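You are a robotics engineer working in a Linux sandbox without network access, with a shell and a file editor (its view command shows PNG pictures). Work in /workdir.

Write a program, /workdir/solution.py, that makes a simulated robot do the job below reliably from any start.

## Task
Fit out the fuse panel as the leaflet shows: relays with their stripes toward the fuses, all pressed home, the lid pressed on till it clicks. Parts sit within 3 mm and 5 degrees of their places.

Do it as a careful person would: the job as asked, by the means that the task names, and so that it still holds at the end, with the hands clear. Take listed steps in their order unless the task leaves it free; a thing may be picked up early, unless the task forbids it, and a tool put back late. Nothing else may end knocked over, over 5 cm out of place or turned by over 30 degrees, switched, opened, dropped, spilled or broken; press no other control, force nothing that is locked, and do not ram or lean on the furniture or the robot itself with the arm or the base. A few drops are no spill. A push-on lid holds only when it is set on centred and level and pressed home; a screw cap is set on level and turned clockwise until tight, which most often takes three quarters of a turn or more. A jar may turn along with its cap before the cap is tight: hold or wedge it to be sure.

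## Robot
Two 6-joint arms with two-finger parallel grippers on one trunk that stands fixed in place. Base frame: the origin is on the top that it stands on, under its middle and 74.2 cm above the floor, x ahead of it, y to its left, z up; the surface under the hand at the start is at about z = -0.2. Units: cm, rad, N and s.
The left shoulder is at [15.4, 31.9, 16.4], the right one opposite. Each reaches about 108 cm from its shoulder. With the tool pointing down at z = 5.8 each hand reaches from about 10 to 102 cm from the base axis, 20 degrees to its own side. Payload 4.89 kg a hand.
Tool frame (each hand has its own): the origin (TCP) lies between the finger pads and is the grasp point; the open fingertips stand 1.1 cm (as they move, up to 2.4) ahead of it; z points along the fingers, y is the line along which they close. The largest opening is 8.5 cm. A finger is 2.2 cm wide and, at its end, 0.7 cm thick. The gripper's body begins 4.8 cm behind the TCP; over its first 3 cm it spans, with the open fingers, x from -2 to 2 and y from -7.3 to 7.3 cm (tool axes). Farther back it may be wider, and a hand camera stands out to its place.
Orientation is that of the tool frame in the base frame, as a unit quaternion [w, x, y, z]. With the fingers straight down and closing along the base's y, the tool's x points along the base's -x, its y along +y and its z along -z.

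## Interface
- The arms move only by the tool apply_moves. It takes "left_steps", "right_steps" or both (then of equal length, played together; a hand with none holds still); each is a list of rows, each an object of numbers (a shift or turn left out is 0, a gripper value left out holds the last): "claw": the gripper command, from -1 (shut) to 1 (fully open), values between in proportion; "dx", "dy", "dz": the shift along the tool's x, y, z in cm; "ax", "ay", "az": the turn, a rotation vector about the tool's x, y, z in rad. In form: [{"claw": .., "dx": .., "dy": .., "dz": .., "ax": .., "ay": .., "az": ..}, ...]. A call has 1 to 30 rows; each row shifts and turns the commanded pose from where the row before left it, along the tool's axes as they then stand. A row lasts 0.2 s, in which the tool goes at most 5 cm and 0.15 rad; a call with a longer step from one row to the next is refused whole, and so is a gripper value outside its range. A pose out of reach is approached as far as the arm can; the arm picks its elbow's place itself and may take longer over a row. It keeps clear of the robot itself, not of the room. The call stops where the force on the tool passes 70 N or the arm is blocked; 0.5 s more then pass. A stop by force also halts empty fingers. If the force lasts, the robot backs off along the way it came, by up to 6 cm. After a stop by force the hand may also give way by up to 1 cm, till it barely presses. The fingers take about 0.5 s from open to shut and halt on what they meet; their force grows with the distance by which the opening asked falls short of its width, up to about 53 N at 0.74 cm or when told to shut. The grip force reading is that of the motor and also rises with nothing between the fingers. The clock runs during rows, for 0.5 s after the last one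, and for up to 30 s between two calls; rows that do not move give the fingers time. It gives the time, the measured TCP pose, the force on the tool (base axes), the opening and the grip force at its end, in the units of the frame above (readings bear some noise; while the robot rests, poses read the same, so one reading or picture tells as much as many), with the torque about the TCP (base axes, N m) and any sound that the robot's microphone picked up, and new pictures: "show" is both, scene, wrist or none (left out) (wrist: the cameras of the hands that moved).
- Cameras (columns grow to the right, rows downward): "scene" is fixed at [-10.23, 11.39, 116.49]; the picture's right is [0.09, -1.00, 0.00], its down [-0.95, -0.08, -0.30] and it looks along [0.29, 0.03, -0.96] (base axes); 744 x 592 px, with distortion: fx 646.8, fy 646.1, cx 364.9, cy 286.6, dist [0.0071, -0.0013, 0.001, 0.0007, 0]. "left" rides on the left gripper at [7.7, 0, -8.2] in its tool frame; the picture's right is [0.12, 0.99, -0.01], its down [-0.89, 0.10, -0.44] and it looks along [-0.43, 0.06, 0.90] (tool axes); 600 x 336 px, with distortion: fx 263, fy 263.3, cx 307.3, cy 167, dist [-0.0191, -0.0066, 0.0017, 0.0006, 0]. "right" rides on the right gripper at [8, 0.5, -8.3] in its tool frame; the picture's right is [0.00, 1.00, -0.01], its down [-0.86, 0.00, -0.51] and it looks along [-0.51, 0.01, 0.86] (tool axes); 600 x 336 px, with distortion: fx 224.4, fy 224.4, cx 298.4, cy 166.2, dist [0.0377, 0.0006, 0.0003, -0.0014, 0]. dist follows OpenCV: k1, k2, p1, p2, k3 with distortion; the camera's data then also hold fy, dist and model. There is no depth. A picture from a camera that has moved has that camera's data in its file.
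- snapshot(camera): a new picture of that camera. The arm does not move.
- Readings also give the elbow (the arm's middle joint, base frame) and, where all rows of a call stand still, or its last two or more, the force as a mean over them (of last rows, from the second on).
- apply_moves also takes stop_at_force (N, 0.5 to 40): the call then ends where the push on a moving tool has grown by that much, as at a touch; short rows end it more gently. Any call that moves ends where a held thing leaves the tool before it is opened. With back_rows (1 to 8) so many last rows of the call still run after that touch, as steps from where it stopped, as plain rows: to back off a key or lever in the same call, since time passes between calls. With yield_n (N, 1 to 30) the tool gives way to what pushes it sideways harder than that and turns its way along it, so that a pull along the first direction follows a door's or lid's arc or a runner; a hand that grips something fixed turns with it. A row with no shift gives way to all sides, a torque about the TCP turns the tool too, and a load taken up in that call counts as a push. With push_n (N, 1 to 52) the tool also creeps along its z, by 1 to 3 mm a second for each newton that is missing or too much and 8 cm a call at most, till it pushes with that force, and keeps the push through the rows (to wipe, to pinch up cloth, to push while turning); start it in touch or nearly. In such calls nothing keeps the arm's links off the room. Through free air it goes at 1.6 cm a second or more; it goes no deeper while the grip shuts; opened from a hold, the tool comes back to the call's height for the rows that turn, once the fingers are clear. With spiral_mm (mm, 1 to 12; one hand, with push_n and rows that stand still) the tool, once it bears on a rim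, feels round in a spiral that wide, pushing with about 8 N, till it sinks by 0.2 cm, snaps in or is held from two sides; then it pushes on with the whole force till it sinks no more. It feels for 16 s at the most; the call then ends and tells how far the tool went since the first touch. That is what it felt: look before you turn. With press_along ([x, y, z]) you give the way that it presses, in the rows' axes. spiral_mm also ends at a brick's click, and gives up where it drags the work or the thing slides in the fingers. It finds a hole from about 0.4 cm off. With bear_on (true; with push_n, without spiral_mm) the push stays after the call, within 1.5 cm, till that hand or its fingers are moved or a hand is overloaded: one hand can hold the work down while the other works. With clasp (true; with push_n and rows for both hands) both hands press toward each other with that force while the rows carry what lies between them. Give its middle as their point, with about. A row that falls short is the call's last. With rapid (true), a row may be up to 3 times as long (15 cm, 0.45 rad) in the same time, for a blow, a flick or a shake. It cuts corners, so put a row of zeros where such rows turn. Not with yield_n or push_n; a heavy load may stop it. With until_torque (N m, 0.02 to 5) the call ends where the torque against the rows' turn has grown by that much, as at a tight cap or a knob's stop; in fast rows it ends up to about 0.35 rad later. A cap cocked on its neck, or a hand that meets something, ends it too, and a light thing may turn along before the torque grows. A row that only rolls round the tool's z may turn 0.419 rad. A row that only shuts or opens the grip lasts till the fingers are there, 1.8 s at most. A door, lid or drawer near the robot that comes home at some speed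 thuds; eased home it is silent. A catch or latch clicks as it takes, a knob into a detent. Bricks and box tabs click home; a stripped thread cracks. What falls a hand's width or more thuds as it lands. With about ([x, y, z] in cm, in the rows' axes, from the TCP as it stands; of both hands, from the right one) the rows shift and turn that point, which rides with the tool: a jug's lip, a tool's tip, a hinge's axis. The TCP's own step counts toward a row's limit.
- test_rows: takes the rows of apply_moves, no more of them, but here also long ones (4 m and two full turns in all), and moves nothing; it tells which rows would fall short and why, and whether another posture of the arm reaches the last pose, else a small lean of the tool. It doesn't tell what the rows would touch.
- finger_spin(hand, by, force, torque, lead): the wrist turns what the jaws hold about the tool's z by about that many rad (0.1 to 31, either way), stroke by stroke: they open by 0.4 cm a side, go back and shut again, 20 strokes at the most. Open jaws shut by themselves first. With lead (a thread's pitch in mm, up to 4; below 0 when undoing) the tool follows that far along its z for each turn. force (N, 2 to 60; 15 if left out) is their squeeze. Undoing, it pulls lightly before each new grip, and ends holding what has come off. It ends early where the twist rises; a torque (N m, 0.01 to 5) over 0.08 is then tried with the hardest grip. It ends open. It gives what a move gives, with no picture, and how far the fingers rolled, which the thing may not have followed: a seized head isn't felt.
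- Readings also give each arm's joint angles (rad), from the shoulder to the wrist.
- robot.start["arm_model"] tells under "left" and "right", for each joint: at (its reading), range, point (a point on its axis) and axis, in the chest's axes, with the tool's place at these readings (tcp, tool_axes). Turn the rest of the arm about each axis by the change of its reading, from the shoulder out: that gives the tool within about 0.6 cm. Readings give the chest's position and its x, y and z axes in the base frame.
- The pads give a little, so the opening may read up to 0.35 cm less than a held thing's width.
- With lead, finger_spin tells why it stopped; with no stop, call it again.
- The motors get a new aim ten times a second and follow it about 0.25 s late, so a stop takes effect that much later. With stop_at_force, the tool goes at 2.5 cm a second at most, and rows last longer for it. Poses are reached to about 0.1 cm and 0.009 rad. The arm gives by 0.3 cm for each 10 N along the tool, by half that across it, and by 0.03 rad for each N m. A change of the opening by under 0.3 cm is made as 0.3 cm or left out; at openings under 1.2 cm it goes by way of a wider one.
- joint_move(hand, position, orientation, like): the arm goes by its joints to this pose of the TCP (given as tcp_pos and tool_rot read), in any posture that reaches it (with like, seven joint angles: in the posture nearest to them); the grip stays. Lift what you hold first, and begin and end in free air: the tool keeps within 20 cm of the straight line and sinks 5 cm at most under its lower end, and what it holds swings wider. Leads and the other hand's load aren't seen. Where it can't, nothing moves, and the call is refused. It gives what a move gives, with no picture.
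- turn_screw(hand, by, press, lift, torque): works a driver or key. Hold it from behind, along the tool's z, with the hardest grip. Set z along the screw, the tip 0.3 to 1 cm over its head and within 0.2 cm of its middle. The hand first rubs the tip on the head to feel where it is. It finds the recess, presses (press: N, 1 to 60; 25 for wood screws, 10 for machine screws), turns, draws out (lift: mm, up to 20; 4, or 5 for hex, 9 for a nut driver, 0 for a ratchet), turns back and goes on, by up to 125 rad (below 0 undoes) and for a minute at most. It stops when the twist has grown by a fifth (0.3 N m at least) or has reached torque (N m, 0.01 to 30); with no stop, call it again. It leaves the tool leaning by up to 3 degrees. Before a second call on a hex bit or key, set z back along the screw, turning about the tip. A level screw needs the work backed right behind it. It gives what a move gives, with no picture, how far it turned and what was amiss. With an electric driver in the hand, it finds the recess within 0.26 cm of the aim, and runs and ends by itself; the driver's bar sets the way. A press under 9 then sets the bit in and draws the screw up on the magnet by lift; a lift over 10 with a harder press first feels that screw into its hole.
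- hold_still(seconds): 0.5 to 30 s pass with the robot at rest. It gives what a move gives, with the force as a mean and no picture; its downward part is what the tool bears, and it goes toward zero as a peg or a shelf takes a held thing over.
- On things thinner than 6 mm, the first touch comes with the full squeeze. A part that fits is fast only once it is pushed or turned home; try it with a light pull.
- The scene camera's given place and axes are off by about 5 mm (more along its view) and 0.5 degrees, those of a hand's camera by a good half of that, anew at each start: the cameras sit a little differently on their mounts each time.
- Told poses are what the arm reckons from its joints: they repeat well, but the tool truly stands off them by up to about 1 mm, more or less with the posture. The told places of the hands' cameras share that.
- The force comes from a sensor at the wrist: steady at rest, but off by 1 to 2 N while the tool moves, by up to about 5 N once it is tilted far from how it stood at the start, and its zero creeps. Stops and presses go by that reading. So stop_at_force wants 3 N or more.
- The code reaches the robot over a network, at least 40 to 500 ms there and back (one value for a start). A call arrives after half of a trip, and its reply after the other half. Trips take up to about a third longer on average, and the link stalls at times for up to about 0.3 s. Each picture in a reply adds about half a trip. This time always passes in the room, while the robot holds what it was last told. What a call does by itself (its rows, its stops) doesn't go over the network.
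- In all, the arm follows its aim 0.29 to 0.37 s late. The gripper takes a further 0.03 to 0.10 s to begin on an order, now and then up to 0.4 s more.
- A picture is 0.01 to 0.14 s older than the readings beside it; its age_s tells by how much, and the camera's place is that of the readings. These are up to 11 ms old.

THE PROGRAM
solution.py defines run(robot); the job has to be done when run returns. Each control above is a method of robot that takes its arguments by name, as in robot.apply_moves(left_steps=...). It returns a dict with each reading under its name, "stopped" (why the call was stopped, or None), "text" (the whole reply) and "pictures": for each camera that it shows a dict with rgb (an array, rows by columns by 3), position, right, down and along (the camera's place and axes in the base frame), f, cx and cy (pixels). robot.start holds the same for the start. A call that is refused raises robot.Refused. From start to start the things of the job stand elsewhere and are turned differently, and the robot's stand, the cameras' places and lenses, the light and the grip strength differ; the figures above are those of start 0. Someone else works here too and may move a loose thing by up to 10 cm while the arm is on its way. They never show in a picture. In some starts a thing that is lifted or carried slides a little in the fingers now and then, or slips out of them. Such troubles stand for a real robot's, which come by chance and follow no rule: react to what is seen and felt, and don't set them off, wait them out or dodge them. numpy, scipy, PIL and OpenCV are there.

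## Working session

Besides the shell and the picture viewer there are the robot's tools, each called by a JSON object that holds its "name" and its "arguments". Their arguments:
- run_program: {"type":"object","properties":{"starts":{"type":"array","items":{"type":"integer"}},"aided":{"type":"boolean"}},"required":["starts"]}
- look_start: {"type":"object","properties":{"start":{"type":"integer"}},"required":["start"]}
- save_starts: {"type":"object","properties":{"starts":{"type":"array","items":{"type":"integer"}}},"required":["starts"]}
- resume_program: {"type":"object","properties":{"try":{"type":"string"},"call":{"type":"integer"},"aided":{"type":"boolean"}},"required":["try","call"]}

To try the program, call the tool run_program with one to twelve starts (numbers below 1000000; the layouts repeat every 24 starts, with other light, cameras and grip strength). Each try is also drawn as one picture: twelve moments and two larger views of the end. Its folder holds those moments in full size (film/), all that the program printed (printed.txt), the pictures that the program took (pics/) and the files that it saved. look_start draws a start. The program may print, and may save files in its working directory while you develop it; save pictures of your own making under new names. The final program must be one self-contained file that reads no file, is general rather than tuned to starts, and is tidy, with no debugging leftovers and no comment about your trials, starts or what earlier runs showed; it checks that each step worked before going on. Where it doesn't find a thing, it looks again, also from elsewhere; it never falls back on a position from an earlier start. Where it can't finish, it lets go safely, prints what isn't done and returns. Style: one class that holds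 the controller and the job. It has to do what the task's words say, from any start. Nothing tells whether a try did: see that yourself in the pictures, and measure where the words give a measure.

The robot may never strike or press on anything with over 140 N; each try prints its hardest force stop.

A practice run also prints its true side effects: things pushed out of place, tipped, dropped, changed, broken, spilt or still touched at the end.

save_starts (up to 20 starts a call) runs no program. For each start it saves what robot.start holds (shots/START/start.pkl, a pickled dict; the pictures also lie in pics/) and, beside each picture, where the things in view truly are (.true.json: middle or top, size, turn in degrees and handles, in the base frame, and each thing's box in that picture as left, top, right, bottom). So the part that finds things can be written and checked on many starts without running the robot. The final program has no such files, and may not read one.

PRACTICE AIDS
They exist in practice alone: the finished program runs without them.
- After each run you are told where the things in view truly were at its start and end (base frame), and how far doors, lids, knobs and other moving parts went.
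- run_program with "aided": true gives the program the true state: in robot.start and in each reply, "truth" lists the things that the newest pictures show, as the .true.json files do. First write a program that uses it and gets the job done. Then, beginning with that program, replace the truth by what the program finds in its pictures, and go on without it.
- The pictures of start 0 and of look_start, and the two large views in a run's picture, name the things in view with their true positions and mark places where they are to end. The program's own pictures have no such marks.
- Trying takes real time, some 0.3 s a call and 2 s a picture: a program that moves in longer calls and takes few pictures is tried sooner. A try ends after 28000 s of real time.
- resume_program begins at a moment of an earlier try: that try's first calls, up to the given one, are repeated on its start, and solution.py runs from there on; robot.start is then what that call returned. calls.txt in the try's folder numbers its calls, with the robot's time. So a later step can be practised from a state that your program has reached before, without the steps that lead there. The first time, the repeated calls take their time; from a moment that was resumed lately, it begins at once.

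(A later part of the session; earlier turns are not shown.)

{"name": "run_program", "arguments": {"starts": [24,26,32,37,38,43,44,46], "aided": true}}

```text
start 24: the program ran to its end; ended at 1357 s after 624 calls; force stops 0; side effects: none; picture: runs/015_start24/film.png
truly, at the start (base frame, cm): blade fuse middle [19.5, 40.2, 0.3], turned -63.0 degrees; blade fuse middle [43.0, 6.1, 0.3], turned -10.0 degrees; blade fuse middle [49.4, 29.4, 0.3], turned 141.0 degrees; blade fuse middle [36.9, 51.4, 0.3], turned 166.0 degrees; blade fuse middle [37.2, 24.2, 2.2], turned 14.0 degrees; blade fuse middle [26.1, 20.8, 0.3], turned -10.0 degrees; blade fuse middle [43.6, 16.3, 0.3], turned 116.0 degrees; blade fuse middle [53.6, 42.6, 0.3], turned 92.0 degrees; cube relay middle [8.8, -25.6, 1.2], turned 131.0 degrees; cube relay middle [18.1, -7.9, 1.2], turned -174.0 degrees; cube relay middle [45.4, -1.4, 1.2], turned -173.0 degrees; cube relay middle [35.5, -7.9, 1.2], turned -29.0 degrees; cube relay middle [23.6, -34.3, 1.2], turned 140.0 degrees; panel lid middle [35.5, -22.6, 3.2], turned 70.0 degrees; fuse holder middle [34.8, 35.7, 0.8], turned -99.0 degrees; fuse panel leaflet middle [62.6, 11.2, 13.8], turned -97.0 degrees
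truly, at the end (base frame, cm): blade fuse middle [27.8, 4.1, 4.3], turned -99.0 degrees; blade fuse middle [24.5, 8.5, 4.3], turned -99.0 degrees; blade fuse middle [29.1, 11.5, 4.4], turned 81.0 degrees; blade fuse middle [23.3, 1.0, 4.3], turned 81.0 degrees; blade fuse middle [27.3, 0.4, 4.3], turned -99.0 degrees; blade fuse middle [25.1, 12.2, 4.3], turned 81.0 degrees; blade fuse middle [28.4, 7.8, 4.3], turned 81.0 degrees; blade fuse middle [23.9, 4.7, 4.3], turned 81.0 degrees; blade fuse middle [29.6, 15.3, 4.3], turned -99.0 degrees; cube relay middle [34.2, 14.6, 4.6], turned -99.0 degrees; cube relay middle [32.4, 3.4, 4.6], turned -99.0 degrees; cube relay middle [33.6, 10.9, 4.6], turned -99.0 degrees; cube relay middle [31.8, -0.3, 4.6], turned -99.0 degrees; cube relay middle [33.0, 7.1, 4.6], turned -99.0 degrees; panel lid middle [28.8, 7.8, 5.8], turned 81.0 degrees; relay holder middle [21.0, -16.4, 0.8], turned -101.0 degrees
fit_seat[(0, 3)]: the jaws did not close on the relay
fit_seat[(0, 4)]: the jaws did not close on the relay
fit_seat[(2, 4)]: the left arm finds no way to stand aside
fit_seat[(2, 4)]: the right hand did not arrive: it fell short
The panel is fitted out and its lid is on.
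sim 1356 real 931 pics 158

start 26: the program ran to its end; ended at 1417 s after 608 calls; force stops 4, the hardest at 93 N; side effects: none; picture: runs/015_start26/film.png
truly, at the start (base frame, cm): blade fuse middle [39.0, 3.2, -0.4], turned -59.0 degrees; blade fuse middle [42.8, 13.8, -0.4], turned 32.0 degrees; blade fuse middle [45.7, -1.2, -0.4], turned -39.0 degrees; blade fuse middle [14.4, 12.7, -0.4], turned 59.0 degrees; blade fuse middle [46.0, 24.8, -0.4], turned 163.0 degrees; blade fuse middle [17.5, 18.9, -0.4], turned 70.0 degrees; blade fuse middle [19.4, 33.2, -0.4], turned -61.0 degrees; blade fuse middle [41.8, 31.4, -0.4], turned -74.0 degrees; blade fuse middle [41.0, 21.2, -0.4], turned 176.0 degrees; blade fuse middle [11.5, -5.7, -0.4], turned 24.0 degrees; cube relay middle [13.7, -19.1, 0.6], turned -112.0 degrees; cube relay middle [21.6, -11.6, 0.6], turned 6.0 degrees; cube relay middle [12.8, -25.9, 0.6], turned -143.0 degrees; cube relay middle [31.3, -8.7, 0.6], turned 36.0 degrees; cube relay middle [29.5, -26.7, 0.6], turned -80.0 degrees; panel lid middle [45.4, -20.9, 2.5], turned -96.0 degrees
truly, at the end (base frame, cm): blade fuse middle [22.7, 4.9, 3.5], turned -91.0 degrees; blade fuse middle [26.5, 1.2, 3.5], turned -91.0 degrees; blade fuse middle [22.9, 12.3, 3.5], turned -91.0 degrees; blade fuse middle [26.7, 8.5, 3.5], turned 89.0 degrees; blade fuse middle [22.6, -2.4, 3.6], turned 89.0 degrees; blade fuse middle [26.4, -2.5, 3.5], turned 89.0 degrees; blade fuse middle [22.8, 8.6, 3.5], turned -91.0 degrees; blade fuse middle [26.6, 4.8, 3.5], turned -91.0 degrees; blade fuse middle [22.7, 1.3, 3.6], turned 89.0 degrees; blade fuse middle [26.8, 12.1, 3.5], turned -91.0 degrees; cube relay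 middle [31.2, 12.1, 3.8], turned -91.0 degrees; cube relay middle [31.0, 1.0, 3.8], turned -92.0 degrees; cube relay middle [31.1, 8.4, 3.8], turned -91.0 degrees; cube relay middle [30.9, -2.6, 3.8], turned -91.0 degrees; cube relay middle [31.0, 4.7, 3.8], turned -91.0 degrees; panel lid middle [27.0, 4.8, 5.0], turned -91.0 degrees
fit_seat[(0, 2)]: the jaws did not close on the relay
The panel is fitted out and its lid is on.
sim 1416 real 946 pics 156

start 32: the program ran to its end; ended at 1538 s after 621 calls; force stops 1, the hardest at 70 N; side effects: none; picture: runs/015_start32/film.png
truly, at the start (base frame, cm): blade fuse middle [46.0, 3.0, -0.3], turned -105.0 degrees; blade fuse middle [17.6, 7.4, -0.3], turned 98.0 degrees; blade fuse middle [43.0, 14.9, -0.3], turned 23.0 degrees; blade fuse middle [19.3, -8.5, -0.3], turned -44.0 degrees; blade fuse middle [15.8, -19.4, -0.3], turned -10.0 degrees; blade fuse middle [23.8, -3.1, 0.7], turned 34.0 degrees; blade fuse middle [41.2, 21.6, -0.3], turned 71.0 degrees; blade fuse middle [39.5, 2.9, -0.3], turned 83.0 degrees; blade fuse middle [21.3, 1.0, -0.3], turned -99.0 degrees; blade fuse middle [42.0, -10.1, -0.3], turned 168.0 degrees; cube relay middle [35.6, -30.4, 0.7], turned 30.0 degrees; cube relay middle [42.1, -22.9, 0.7], turned -47.0 degrees; cube relay middle [42.1, -30.7, 0.7], turned 7.0 degrees; panel lid middle [56.9, -47.4, 2.6], turned -37.0 degrees; fuse panel leaflet middle [63.2, -4.1, 12.5], turned -86.0 degrees; relay holder middle [36.6, -47.5, 0.3], turned -59.0 degrees
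truly, at the end (base frame, cm): blade fuse middle [30.9, -18.7, 3.7], turned -83.0 degrees; blade fuse middle [26.5, -15.4, 3.7], turned 97.0 degrees; blade fuse middle [25.6, -8.0, 3.7], turned -83.0 degrees; blade fuse middle [30.0, -11.2, 3.7], turned 97.0 degrees; blade fuse middle [27.5, -22.9, 3.7], turned 97.0 degrees; blade fuse middle [31.4, -22.4, 3.7], turned -83.0 degrees; blade fuse middle [26.0, -11.6, 3.7], turned 97.0 degrees; blade fuse middle [30.4, -14.9, 3.7], turned 97.0 degrees; blade fuse middle [29.5, -7.4, 3.7], turned -83.0 degrees; blade fuse middle [27.0, -19.2, 3.7], turned 97.0 degrees; cube relay middle [34.0, -6.9, 4.0], turned -82.0 degrees; cube relay middle [35.4, -18.1, 4.0], turned -82.0 degrees; cube relay middle [34.5, -10.6, 4.0], turned -83.0 degrees; cube relay middle [35.0, -14.3, 4.0], turned -83.0 degrees; cube relay middle [36.0, -21.8, 4.0], turned -83.0 degrees; panel lid middle [30.8, -14.9, 5.3], turned -83.0 degrees
fit_seat[(0, 2)]: the fingers met something on the way down
fit_seat[(0, 4)]: the fingers met something on the way down
fit_seat[(0, 4)]: the fingers met something on the way down
fit_seat[(1, 3)]: the jaws did not close on the fuse
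The panel is fitted out and its lid is on.
sim 1538 real 1013 pics 165

start 37: the program ran to its end; ended at 1349 s after 650 calls; force stops 3, the hardest at 81 N; side effects: none; picture: runs/015_start37/film.png
truly, at the start (base frame, cm): blade fuse middle [48.7, 11.2, 0.4], turned -37.0 degrees; blade fuse middle [57.4, 32.5, 0.4], turned -51.0 degrees; blade fuse middle [51.9, 49.3, 0.4], turned -53.0 degrees; blade fuse middle [32.0, 19.2, 1.0], turned -171.0 degrees; blade fuse middle [13.7, 30.3, 0.4], turned 144.0 degrees; blade fuse middle [26.3, 28.0, 0.4], turned -33.0 degrees; blade fuse middle [38.4, 48.9, 0.4], turned -96.0 degrees; blade fuse middle [43.7, 28.1, 0.4], turned 33.0 degrees; blade fuse middle [38.7, 20.5, 0.4], turned 65.0 degrees; cube relay middle [11.0, 3.5, 1.3], turned -113.0 degrees; cube relay middle [31.4, -38.0, 1.3], turned -91.0 degrees; cube relay middle [45.2, -1.3, 1.3], turned 118.0 degrees; cube relay middle [22.6, -13.8, 1.3], turned -120.0 degrees; cube relay middle [40.4, 6.3, 1.3], turned 132.0 degrees; panel lid middle [37.3, -19.7, 3.2], turned 94.0 degrees; fuse panel leaflet middle [61.2, -12.4, 14.3], turned -101.0 degrees
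truly, at the end (base frame, cm): blade fuse middle [24.7, 8.5, 4.2], turned 77.0 degrees; blade fuse middle [27.6, 4.3, 4.2], turned -103.0 degrees; blade fuse middle [29.1, 11.2, 4.2], turned -103.0 degrees; blade fuse middle [26.3, 15.4, 4.1], turned 77.0 degrees; blade fuse middle [23.1, 1.6, 4.1], turned 77.0 degrees; blade fuse middle [13.7, 30.3, 0.4], turned 144.0 degrees; blade fuse middle [26.8, 0.7, 4.1], turned 77.0 degrees; blade fuse middle [28.4, 7.7, 4.1], turned -103.0 degrees; blade fuse middle [23.9, 5.0, 4.2], turned -103.0 degrees; blade fuse middle [29.9, 14.6, 4.1], turned 77.0 degrees; cube relay middle [31.7, 3.3, 4.4], turned -103.0 degrees; cube relay middle [34.1, 13.6, 4.4], turned -103.0 degrees; cube relay middle [33.3, 10.2, 4.5], turned -103.0 degrees; cube relay middle [32.5, 6.6, 4.5], turned -103.0 degrees; cube relay middle [30.9, -0.2, 4.5], turned -104.0 degrees; panel lid middle [37.3, -19.7, 3.2], turned 94.0 degrees
fit_seat[(1, 1)]: the right hand did not arrive: it fell short
fit_seat[(1, 1)]: the right hand did not arrive: it fell short
fit_seat[(1, 1)]: the right hand did not arrive: it fell short
fit_seat[(1, 1)]: the right hand did not arrive: it fell short
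fit_seat[(1, 4)]: the fingers met something on the way down
fit_seat[(2, 1)]: the right hand did not arrive: it fell short
fit_seat[(2, 1)]: the fingers met something on the way down
fit_seat[(2, 1)]: the fingers met something on the way down
fit_seat[(2, 1)]: the fingers met something on the way down
fit_seat[(2, 1)]: the fingers met something on the way down
fit_seat[(2, 1)]: the fingers met something on the way down
fit_seat[(2, 1)]: the right hand did not arrive: it fell short
fit_seat[(2, 1)]: the fingers met something on the way down
Not done: the fuse in row 3, place 2; the lid
sim 1348 real 945 pics 168

start 38: the program ran to its end; ended at 1588 s after 787 calls; force stops 7, the hardest at 109 N; side effects: none; picture: runs/015_start38/film.png
truly, at the start (base frame, cm): blade fuse middle [10.4, 1.1, 0.2], turned -155.0 degrees; blade fuse middle [0.4, 27.9, 0.2], turned 30.0 degrees; blade fuse middle [9.3, 11.5, 0.2], turned -20.0 degrees; blade fuse middle [6.7, -6.8, 0.2], turned -153.0 degrees; blade fuse middle [12.9, -19.9, 0.2], turned 95.0 degrees; blade fuse middle [37.5, 7.5, 0.2], turned 115.0 degrees; blade fuse middle [2.4, 17.3, 0.2], turned 64.0 degrees; blade fuse middle [23.1, 2.5, 0.3], turned -109.0 degrees; blade fuse middle [39.1, -12.6, 0.2], turned -169.0 degrees; blade fuse middle [40.0, -0.5, 0.2], turned -44.0 degrees; cube relay middle [33.2, -30.9, 1.1], turned -57.0 degrees; cube relay middle [22.7, -39.2, 1.1], turned -135.0 degrees; cube relay middle [10.5, -13.1, 1.1], turned -65.0 degrees; cube relay middle [36.8, -54.1, 1.1], turned -133.0 degrees; panel lid middle [45.3, -31.1, 3.1], turned -86.0 degrees; fuse panel leaflet middle [62.4, -4.7, 13.6], turned -77.0 degrees
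truly, at the end (base frame, cm): blade fuse middle [26.7, -15.0, 4.1], turned -76.0 degrees; blade fuse middle [22.1, -12.3, 4.1], turned 104.0 degrees; blade fuse middle [25.0, -7.8, 4.1], turned 104.0 degrees; blade fuse middle [23.8, -19.5, 4.1], turned 104.0 degrees; blade fuse middle [20.3, -5.1, 4.1], turned 104.0 degrees; blade fuse middle [27.6, -18.6, 4.1], turned 104.0 degrees; blade fuse middle [21.2, -8.7, 4.1], turned -76.0 degrees; blade fuse middle [25.8, -11.4, 4.1], turned 104.0 degrees; blade fuse middle [24.1, -4.2, 4.1], turned 104.0 degrees; blade fuse middle [22.9, -15.9, 4.1], turned 104.0 degrees; cube relay middle [31.1, -13.9, 4.4], turned -76.0 degrees; cube relay middle [28.5, -3.2, 4.5], turned -77.0 degrees; cube relay middle [29.3, -6.7, 4.4], turned -76.0 degrees; cube relay middle [13.4, -32.0, 1.1], turned -44.0 degrees; cube relay middle [30.2, -10.4, 4.5], turned -76.0 degrees; panel lid middle [45.3, -31.1, 3.1], turned -86.0 degrees
fit_seat[(0, 4)]: the fingers met something on the way down
fit_seat[(0, 4)]: the fingers met something on the way down
fit_seat[(0, 4)]: the fingers met something on the way down
fit_seat[(0, 4)]: the fingers met something on the way down
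fit_seat[(0, 4)]: the fingers met something on the way down
fit_seat[(0, 4)]: the fingers met something on the way down
fit_seat[(0, 4)]: the fingers met something on the way down
fit_seat[(0, 4)]: the fingers met something on the way down
fit_seat[(1, 2)]: the hands find no place to meet
fit_seat[(1, 3)]: the fingers met something on the way down
fit_seat[(2, 1)]: the fuse did not go home
fit_seat[(2, 2)]: the fingers met something on the way down
fit_seat[(2, 2)]: the fingers met something on the way down
fit_seat[(2, 2)]: the fingers met something on the way down
Not done: the relay in row 1, place 5; the lid
sim 1587 real 1097 pics 192

start 43: the program ran to its end; ended at 5419 s after 2788 calls; force stops 3, the hardest at 70 N; side effects: none; picture: runs/015_start43/film.png
truly, at the start (base frame, cm): blade fuse middle [15.0, 14.5, 0.0], turned -46.0 degrees; blade fuse middle [49.2, 11.1, 0.0], turned -104.0 degrees; blade fuse middle [5.0, 26.9, 0.0], turned 91.0 degrees; blade fuse middle [40.3, 7.8, 0.0], turned 15.0 degrees; blade fuse middle [35.9, 20.7, 0.0], turned -130.0 degrees; blade fuse middle [9.5, 22.4, 0.0], turned 121.0 degrees; blade fuse middle [44.4, 31.4, 0.0], turned 180.0 degrees; blade fuse middle [44.2, 16.2, 0.0], turned -56.0 degrees; cube relay middle [17.9, -4.2, 0.8], turned -122.0 degrees; cube relay middle [48.7, 0.8, 0.8], turned 80.0 degrees; cube relay middle [15.4, -18.4, 0.8], turned 157.0 degrees; cube relay middle [31.7, -17.1, 2.3], turned -3.0 degrees; cube relay middle [21.7, -12.2, 0.8], turned -9.0 degrees; panel lid middle [47.4, -21.6, 2.7], turned -81.0 degrees; fuse panel leaflet middle [64.3, 10.2, 12.1], turned -79.0 degrees; relay holder middle [32.0, -17.2, 0.5], turned -79.0 degrees
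truly, at the end (base frame, cm): blade fuse middle [22.7, 5.4, 3.7], turned -80.0 degrees; blade fuse middle [32.2, -20.1, 0.0], turned 119.0 degrees; blade fuse middle [5.0, 26.9, 0.0], turned 91.0 degrees; blade fuse middle [21.5, 12.4, 3.7], turned 100.0 degrees; blade fuse middle [36.1, -11.8, 0.0], turned -90.0 degrees; blade fuse middle [22.1, 8.9, 3.7], turned -80.0 degrees; blade fuse middle [26.4, 6.1, 3.7], turned -80.0 degrees; blade fuse middle [25.2, 13.0, 3.7], turned 100.0 degrees; blade fuse middle [23.3, 2.0, 3.7], turned -80.0 degrees; cube relay middle [29.4, 13.8, 4.0], turned -80.0 degrees; cube relay middle [44.1, 0.2, 1.3], turned -60.0 degrees; cube relay middle [30.0, 10.3, 4.0], turned -81.0 degrees; cube relay middle [39.4, -6.9, 1.3], turned -90.0 degrees; cube relay middle [31.9, -0.2, 4.0], turned -80.0 degrees; panel lid middle [47.4, -21.6, 2.7], turned -81.0 degrees; relay holder middle [35.4, 5.8, 3.6], turned -171.0 degrees
at[(1, 2)]: the fuse does not go into its socket
fit_seat[(1, 2)]: the fuse does not go into its socket
fit_seat[(1, 2)]: the fuse does not go into its socket
fit_seat[(1, 2)]: the fuse does not go into its socket
fit_seat[(1, 3)]: the fuse does not go into its socket
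fit_seat[(1, 3)]: the fuse does not go into its socket
fit_seat[(1, 3)]: the fuse does not go into its socket
fit_seat[(1, 3)]: the fingers met something on the way down
fit_seat[(1, 4)]: the fuse does not go into its socket
fit_seat[(1, 4)]: the fuse does not go into its socket
fit_seat[(1, 4)]: the fuse does not go into its socket
fit_seat[(1, 4)]: the fuse does not go into its socket
fit_seat[(1, 1)]: the left hand did not arrive: it fell short
fit_seat[(1, 1)]: the right hand did not arrive: it fell short
fit_seat[(1, 1)]: the fingers met something on the way down
fit_seat[(1, 1)]: the right hand did not arrive: it fell short
fit_seat[(1, 3)]: the fuse does not go into its socket
fit_seat[(1, 3)]: the fuse does not go into its socket
fit_seat[(1, 3)]: the fuse does not go into its socket
fit_seat[(1, 3)]: the fuse does not go into its socket
fit_seat[(1, 4)]: the fuse does not go into its socket
fit_seat[(1, 4)]: the fuse does not go into its socket
fit_seat[(1, 4)]: the fuse does not go into its socket
fit_seat[(1, 4)]: the fuse does not go into its socket
fit_seat[(2, 1)]: the fuse does not go into its socket
fit_seat[(2, 2)]: the fuse has slid too far in the fingers
fit_seat[(2, 3)]: the fuse does not go into its socket
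fit_seat[(2, 3)]: the fuse does not go into its socket
fit_seat[(2, 3)]: the fuse does not go into its socket
fit_seat[(2, 3)]: the fuse does not go into its socket
fit_seat[(2, 4)]: the fingers met something on the way down
fit_seat[(2, 4)]: the fingers met something on the way down
fit_seat[(2, 4)]: the fingers met something on the way down
fit_seat[(2, 4)]: the fingers met something on the way down
fit_seat[(2, 3)]: the fuse does not go into its socket
fit_seat[(2, 3)]: the fuse does not go into its socket
fit_seat[(2, 3)]: the fuse does not go into its socket
fit_seat[(2, 4)]: the fingers met something on the way down
fit_seat[(2, 4)]: the part is not to be found
fit_seat[(2, 4)]: the part is not to be found
fit_seat[(2, 4)]: the part is not to be found
Not done: the relay in row 1, place 3; the relay in row 1, place 4; the fuse in row 2, place 2; the fuse in row 2, place 4; the fuse in row 2, place 5; the fuse in row 3, place 5; the lid
sim 5418 real 3981 pics 711

start 44: the program ran to its end; ended at 1481 s after 730 calls; force stops 1, the hardest at 70 N; side effects: none; picture: runs/015_start44/film.png
truly, at the start (base frame, cm): blade fuse middle [25.1, 57.2, 0.0], turned -4.0 degrees; blade fuse middle [18.4, 36.2, 0.0], turned -10.0 degrees; blade fuse middle [46.9, 51.4, 0.0], turned 157.0 degrees; blade fuse middle [41.7, 22.4, 0.0], turned 3.0 degrees; blade fuse middle [18.1, 43.9, 0.0], turned 48.0 degrees; blade fuse middle [29.5, 28.5, 0.0], turned -97.0 degrees; blade fuse middle [13.1, 22.1, 0.0], turned -64.0 degrees; blade fuse middle [43.3, 12.1, 0.0], turned -6.0 degrees; blade fuse middle [44.1, 28.1, 0.0], turned -2.0 degrees; cube relay middle [46.8, 4.5, 0.9], turned -90.0 degrees; cube relay middle [8.6, -20.4, 0.9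], turned 146.0 degrees; cube relay middle [14.3, -5.2, 0.9], turned 69.0 degrees; cube relay middle [16.4, 10.0, 0.9], turned 160.0 degrees; cube relay middle [14.5, -19.4, 0.9], turned -66.0 degrees; panel lid middle [35.1, -20.7, 2.8], turned 86.0 degrees; fuse holder middle [38.9, 39.0, 0.6], turned -131.0 degrees
truly, at the end (base frame, cm): blade fuse middle [27.8, 10.0, 3.8], turned -96.0 degrees; blade fuse middle [18.4, 36.2, 0.0], turned -10.0 degrees; blade fuse middle [25.1, 21.1, 3.8], turned 84.0 degrees; blade fuse middle [28.5, 17.1, 3.8], turned -96.0 degrees; blade fuse middle [23.7, 6.8, 3.8], turned -96.0 degrees; blade fuse middle [10.4, 30.3, 0.0], turned -170.0 degrees; blade fuse middle [27.4, 6.4, 3.9], turned 84.0 degrees; blade fuse middle [28.1, 13.5, 3.8], turned -96.0 degrees; blade fuse middle [24.0, 10.4, 3.9], turned -96.0 degrees; blade fuse middle [28.8, 20.7, 3.8], turned 84.0 degrees; cube relay middle [33.2, 20.3, 4.1], turned -96.0 degrees; cube relay middle [32.1, 9.6, 4.1], turned -95.0 degrees; cube relay middle [32.8, 16.7, 4.1], turned -95.0 degrees; cube relay middle [31.8, 6.0, 4.1], turned -96.0 degrees; cube relay middle [32.5, 13.1, 4.2], turned -96.0 degrees; panel lid middle [35.1, -20.7, 2.8], turned 86.0 degrees
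fit_seat[(0, 0)]: the relay does not go into its socket
fit_seat[(1, 0)]: the jaws did not close on the fuse
fit_seat[(1, 3)]: the fingers met something on the way down
fit_seat[(2, 1)]: the right hand did not arrive: it fell short
fit_seat[(2, 1)]: the right hand did not arrive: it fell short
fit_seat[(2, 1)]: the fingers met something on the way down
fit_seat[(2, 1)]: the fingers met something on the way down
fit_seat[(2, 2)]: the fingers met something on the way down
fit_seat[(2, 2)]: the fingers met something on the way down
fit_seat[(2, 2)]: the fingers met something on the way down
fit_seat[(2, 2)]: the fingers met something on the way down
fit_seat[(2, 1)]: the fingers met something on the way down
fit_seat[(2, 1)]: the fingers met something on the way down
fit_seat[(2, 1)]: the fingers met something on the way down
fit_seat[(2, 1)]: the right hand did not arrive: it fell short
fit_seat[(2, 2)]: the right hand did not arrive: it fell short
fit_seat[(2, 2)]: the fingers met something on the way down
fit_seat[(2, 2)]: the fingers met something on the way down
fit_seat[(2, 2)]: the fingers met something on the way down
Not done: the fuse in row 3, place 2; the fuse in row 3, place 3; the lid
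sim 1480 real 1013 pics 186

start 46: the program ran to its end; ended at 1445 s after 691 calls; force stops 4, the hardest at 95 N; side effects: none; picture: runs/015_start46/film.png
truly, at the start (base frame, cm): blade fuse middle [39.6, 23.9, -0.4], turned -4.0 degrees; blade fuse middle [30.8, 48.3, -0.4], turned -113.0 degrees; blade fuse middle [26.5, 22.9, -0.4], turned 146.0 degrees; blade fuse middle [8.4, 3.2, -0.4], turned 41.0 degrees; blade fuse middle [33.0, 24.2, -0.4], turned -69.0 degrees; blade fuse middle [8.1, 12.6, -0.4], turned 90.0 degrees; blade fuse middle [42.3, 33.9, -0.4], turned -27.0 degrees; blade fuse middle [-0.3, 30.6, -0.4], turned 116.0 degrees; blade fuse middle [22.9, -4.0, -0.3], turned 102.0 degrees; cube relay middle [41.6, 14.7, 0.6], turned 148.0 degrees; cube relay middle [41.5, -1.2, 0.6], turned -23.0 degrees; cube relay middle [36.0, 8.4, 0.6], turned -155.0 degrees; cube relay middle [7.0, -12.9, 0.6], turned 166.0 degrees; cube relay middle [15.1, -8.7, 0.6], turned 69.0 degrees; panel lid middle [42.6, -24.2, 2.5], turned -116.0 degrees; fuse panel leaflet middle [60.3, 16.5, 11.7], turned -84.0 degrees
truly, at the end (base frame, cm): blade fuse middle [23.9, 4.4, 3.5], turned -81.0 degrees; blade fuse middle [19.5, 7.4, 3.5], turned 99.0 degrees; blade fuse middle [18.4, 14.7, 3.5], turned 99.0 degrees; blade fuse middle [22.8, 11.6, 3.5], turned 99.0 degrees; blade fuse middle [20.6, 0.2, 3.5], turned -81.0 degrees; blade fuse middle [19.0, 11.1, 3.5], turned 99.0 degrees; blade fuse middle [24.5, 0.8, 3.5], turned 99.0 degrees; blade fuse middle [23.4, 8.0, 3.5], turned -81.0 degrees; blade fuse middle [20.1, 3.8, 3.5], turned 99.0 degrees; cube relay middle [28.3, 5.0, 3.8], turned -81.0 degrees; cube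 relay middle [26.6, 16.0, 3.8], turned -81.0 degrees; cube relay middle [27.2, 12.3, 3.8], turned -81.0 degrees; cube relay middle [28.9, 1.4, 3.8], turned -81.0 degrees; cube relay middle [27.8, 8.7, 3.8], turned -81.0 degrees; panel lid middle [42.6, -24.2, 2.5], turned -116.0 degrees; fuse panel leaflet middle [60.3, 16.5, 11.7], turned -84.0 degrees
fit_seat[(1, 0)]: the right hand did not arrive: it fell short
fit_seat[(1, 0)]: the jaws did not close on the fuse
fit_seat[(1, 0)]: the fingers met something on the way down
fit_seat[(1, 0)]: the fingers met something on the way down
fit_seat[(1, 0)]: the jaws did not close on the fuse
fit_seat[(1, 0)]: the right hand did not arrive: it fell short
fit_seat[(1, 0)]: the right hand did not arrive: it fell short
fit_seat[(1, 0)]: the right hand did not arrive: it fell short
fit_seat[(2, 2)]: the left hand did not arrive: it fell short
fit_seat[(2, 3)]: the right hand did not arrive: it fell short
fit_seat[(2, 3)]: the fingers met something on the way down
Not done: the fuse in row 2, place 1; the lid
sim 1444 real 994 pics 169
```

```bash
cd /workdir
for s in 26 32 37 38 43 44 46; do echo == $s; grep -n '\*call' runs/015_start$s/log.txt | grep -v 'it sank\|changed by as much\|push_n.: 5}\|spiral' | cut -c1-200 | head -9; done
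```

```text
== 26
23: 198  140    *call 82 right {'push_n': 52} the force on the tool passed its limit at 70 N (the readings snap [31.33, 12.1, 7.98] F [-1.5, -0.7, 3.0] w 0.0 []
40: 303  209    *call 122 right {'push_n': 52} the force on the tool passed its limit at 88 N (the readings snap [31.32, 8.46, 7.97] F [-0.7, -1.5, 3.2] w 0.0 []
62: 419  286    *call 174 left {'push_n': 52} the force on the tool passed its limit at 92 N (the readings snap [31.19, 4.74, 7.94] F [-2.0, -0.9, 3.8] w 0.0 []
94: 598  409    *call 255 right {'push_n': 52} the force on the tool passed its limit at 93 N (the readings snap [30.92, -2.48, 7.99] F [-0.6, 0.1, 1.7] w 0.0 []
151: 910  618    *call 391 right {'push_n': 52}  snap [26.62, 1.08, 7.52] F [-6.6, -12.0, 51.3] w 0.0 []
== 32
36: 282  191    *call 115 right {'push_n': 52} the force on the tool passed its limit at 70 N (the readings snap [34.58, -10.58, 8.19] F [-0.4, 0.3, 1.3] w 0.0 []
58: 396  269    *call 159 left {'push_n': 52}  snap [35.13, -14.31, 8.2] F [-6.9, 11.5, 53.0] w 0.0 []
172:1043  698    *call 423 right {'push_n': 52}  snap [31.55, -22.2, 7.74] F [-11.4, 3.6, 51.7] w 0.0 []
== 37
23: 176  134    *call 88 right {'push_n': 52}  snap [34.1, 13.57, 8.51] F [-9.7, -12.1, 49.7] w 0.0 []
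66: 394  297    *call 191 right {'push_n': 52}  snap [31.66, 3.31, 8.51] F [-11.3, -6.0, 51.9] w 0.0 []
99: 544  402    *call 262 right {'push_n': 52}  snap [29.93, 14.62, 8.09] F [-8.9, -7.8, 52.1] w 0.0 []
127: 633  463    *call 305 right {'push_n': 52} the force on the tool passed its limit at 70 N (the readings snap [28.38, 7.71, 8.13] F [-2.1, -0.1, 1.6] w 0.0 []
162: 797  580    *call 386 left {'push_n': 52} the force on the tool passed its limit at 75 N (the readings snap [26.89, 0.63, 8.05] F [-2.7, 2.7, 6.0] w 0.0 []
192: 927  672    *call 450 right {'push_n': 52}  snap [26.35, 15.59, 8.08] F [-7.5, -5.1, 51.3] w 0.0 []
260:1251  889    *call 604 left {'push_n': 52}  snap [23.28, 1.47, 8.04] F [-5.8, 9.5, 54.5] w 0.0 []
== 38
36: 260  200    *call 126 right {'push_n': 52}  snap [29.38, -6.68, 8.58] F [-8.2, -6.1, 52.0] w 0.0 []
66: 395  298    *call 193 left {'push_n': 52}  snap [31.13, -13.92, 8.51] F [-5.0, 12.4, 53.1] w 0.0 []
123: 599  436    *call 308 right {'push_n': 52}  snap [24.23, -4.31, 8.13] F [-4.1, -14.7, 52.0] w 0.0 []
144: 710  509    *call 361 right {'push_n': 52} the force on the tool passed its limit at 89 N (the readings snap [24.99, -7.74, 8.14] F [-1.1, 0.4, 1.6] w 0.0 []
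170: 838  597    *call 425 left {'push_n': 52} the force on the tool passed its limit at 80 N (the readings snap [25.74, -11.39, 8.1] F [-0.3, -0.7, 2.5] w 0.0 []
196: 971  688    *call 491 left {'push_n': 52} the force on the tool passed its limit at 70 N (the readings snap [26.7, -15.06, 8.09] F [0.3, 0.0, 2.3] w 0.0 []
213:1041  735    *call 526 right {'push_n': 52} the force on the tool passed its limit at 70 N (the readings snap [27.58, -18.56, 8.15] F [-0.9, 0.1, 3.3] w 0.0 []
230:1116  786    *call 559 right {'push_n': 52} the force on the tool passed its limit at 98 N (the readings snap [20.39, -5.06, 8.16] F [0.0, 0.3, 0.4] w 0.0 []
250:1232  865    *call 613 right {'push_n': 52}  None [21.49, -8.63, 9.1] F [1.1, -5.5, 51.7] w 0.0 []
== 43
317:1467 1017    *call 782 left {'push_n': 52}  snap [25.16, 13.05, 7.58] F [-10.7, 6.3, 53.0] w 0.0 []
823:4074 2980    *call 2104 right {'push_n': 52}  snap [21.62, 12.5, 7.63] F [-4.0, -14.5, 51.4] w 0.0 []
847:4191 3070  *call 2158 left {'stop_at_force': 6} the force on the tool passed its limit at 70 N (the readings None [42.94, 26.78, 4.05] F [-2.2, 1.1, 1.5] w 0.84 []
884:4392 3219    *call 2253 left {'push_n': 52}  snap [22.82, 5.4, 7.61] F [-8.1, 12.6, 51.3] w 0.0 []
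1070:5198 3828    *call 2683 right {'push_n': 52}  snap [23.5, 2.02, 7.63] F [-2.5, -12.3, 53.1] w 0.0 []
== 44
109: 640  466    *call 311 right {'push_n': 52}  snap [28.8, 20.9, 7.75] F [-5.8, -1.8, 50.9] w 0.0 []
143: 815  587    *call 394 left {'push_n': 52} the force on the tool passed its limit at 70 N (the readings snap [28.14, 13.57, 7.81] F [-2.5, 0.7, 2.9] w 0.0 []
195:1076  762    *call 524 right {'push_n': 52}  snap [24.96, 21.12, 7.75] F [-7.0, -9.1, 52.2] w 0.0 []
262:1346  934    *call 657 right {'push_n': 52}  snap [23.87, 6.5, 7.77] F [-6.7, -17.6, 50.8] w 0.0 []
== 46
23: 161  124    *call 83 left {'push_n': 52}  snap [26.85, 15.23, 8.02] F [-6.7, -18.9, 51.3] w 0.0 []
40: 250  185    *call 126 right {'push_n': 52} the force on the tool passed its limit at 70 N (the readings snap [27.14, 12.39, 7.97] F [0.1, -0.4, 0.5] w 0.0 []
57: 327  241    *call 167 left {'push_n': 52} the force on the tool passed its limit at 95 N (the readings snap [27.97, 8.61, 8.01] F [-0.2, 0.4, 2.6] w 0.0 []
74: 407  299    *call 205 left {'push_n': 52} the force on the tool passed its limit at 95 N (the readings snap [28.5, 5.01, 8.02] F [-0.5, 0.2, 3.0] w 0.0 []
91: 488  355    *call 244 left {'push_n': 52} the force on the tool passed its limit at 92 N (the readings snap [29.1, 1.37, 8.01] F [-0.1, -0.1, 3.3] w 0.0 []
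99: 515  376   *call 255 left {'push_n': 6}  None [20.76, -6.7, 1.8] F [-0.7, 0.1, 1.0] w 0.0 []
155: 808  571    *call 391 right {'push_n': 52}  snap [23.34, 7.99, 7.5] F [-6.7, -16.2, 51.7] w 0.0 []
281:1432  989    *call 687 right {'push_n': 52}  snap [20.7, 0.24, 7.5] F [-5.6, -12.1, 53.0] w 0.0 []
```

```bash
cd /workdir; head -5 runs/015_start37/calls.txt | cut -c1-300; grep -n -B4 '!!' runs/015_start37/log.txt | grep -v 'note_parts\|fit_seat\|plan_grasp\|^--' | cut -c1-210 | head -30
```

```text
1 1.3 s apply_moves
2 2.7 s apply_moves
3 4.9 s apply_moves
4 5.0 s snapshot
5 7.8 s apply_moves
105- 558  410  pick_up fuse[31.9 19.8  0.4] q0.72 h134 left c7.2 o4.5 call 268 pic 76
106: 561  411   !! pick_up the right hand did not arrive: it fell short call 269 pic 76
146- 710  518  pick_up fuse[14.  30.8  0.4] q0.79 h23 right c3.3 o4.5 call 345 pic 94
147: 722  524   !! pick_up the fingers met something on the way down call 351 pic 95
198- 951  689  pick_up fuse[14.1 30.8  0.4] q0.85 h19 right c4.3 o4.5 call 458 pic 121
199: 957  691   !! pick_up the right hand did not arrive: it fell short call 460 pic 121
203- 967  699  pick_up fuse[14.1 30.8  0.4] q0.82 h19 right c3.7 o4.5 call 464 pic 123
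204: 974  703   !! pick_up the fingers met something on the way down call 470 pic 124
208- 985  710  pick_up fuse[14.1 30.8  0.4] q0.81 h19 right c5.2 o4.5 call 475 pic 126
209: 992  715   !! pick_up the fingers met something on the way down call 481 pic 127
213-1000  720  pick_up fuse[14.1 30.7  0.4] q0.80 h19 right c4.6 o4.5 call 486 pic 129
214:1016  728   !! pick_up the fingers met something on the way down call 493 pic 130
266-1264  897  pick_up fuse[14.  30.8  0.4] q0.80 h26 right c3.7 o4.5 call 610 pic 159
267:1276  903   !! pick_up the fingers met something on the way down call 616 pic 160
271-1287  910  pick_up fuse[14.  30.8  0.4] q0.86 h19 right c4.7 o4.5 call 621 pic 162
272:1301  916   !! pick_up the fingers met something on the way down call 628 pic 163
276-1310  923  pick_up fuse[14.1 30.8  0.4] q0.85 h18 right c5.1 o4.5 call 634 pic 165
277:1317  926   !! pick_up the right hand did not arrive: it fell short call 636 pic 165
281-1326  933  pick_up fuse[14.1 30.8  0.4] q0.86 h18 right c5.2 o4.5 call 640 pic 167
282:1341  940   !! pick_up the fingers met something on the way down call 647 pic 168
```

```bash
cd /workdir; ls; wc -l src/*.py; cat dev/build.sh; ls runs | tail -20
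```

```text
__pycache__
dev
old
pics
runs
shots
solution.py
src
start0
tmp
   51 src/00_head.py
   84 src/05_math.py
  134 src/10_body.py
  235 src/20_motion.py
  107 src/30_camera.py
  117 src/40_panel.py
   52 src/45_leaflet.py
  216 src/50_things.py
  107 src/55_survey.py
  169 src/60_grasp.py
  115 src/70_pass.py
  158 src/80_job.py
 1545 total
#!/bin/bash
# usage: build.sh [hook]
cd /workdir; cat src/*.py > dev/sol.py
if [ -n "$1" ]; then cat dev/sol.py dev/$1.py > solution.py; else cp dev/sol.py solution.py; fi
python3 -m py_compile solution.py
012_start38
012_start39
012_start40
013_start31
013_start41
013_start42
013_start43
013_start44
013_start45
013_start46
013_start47
014_start25
015_start24
015_start26
015_start32
015_start37
015_start38
015_start43
015_start44
015_start46
```

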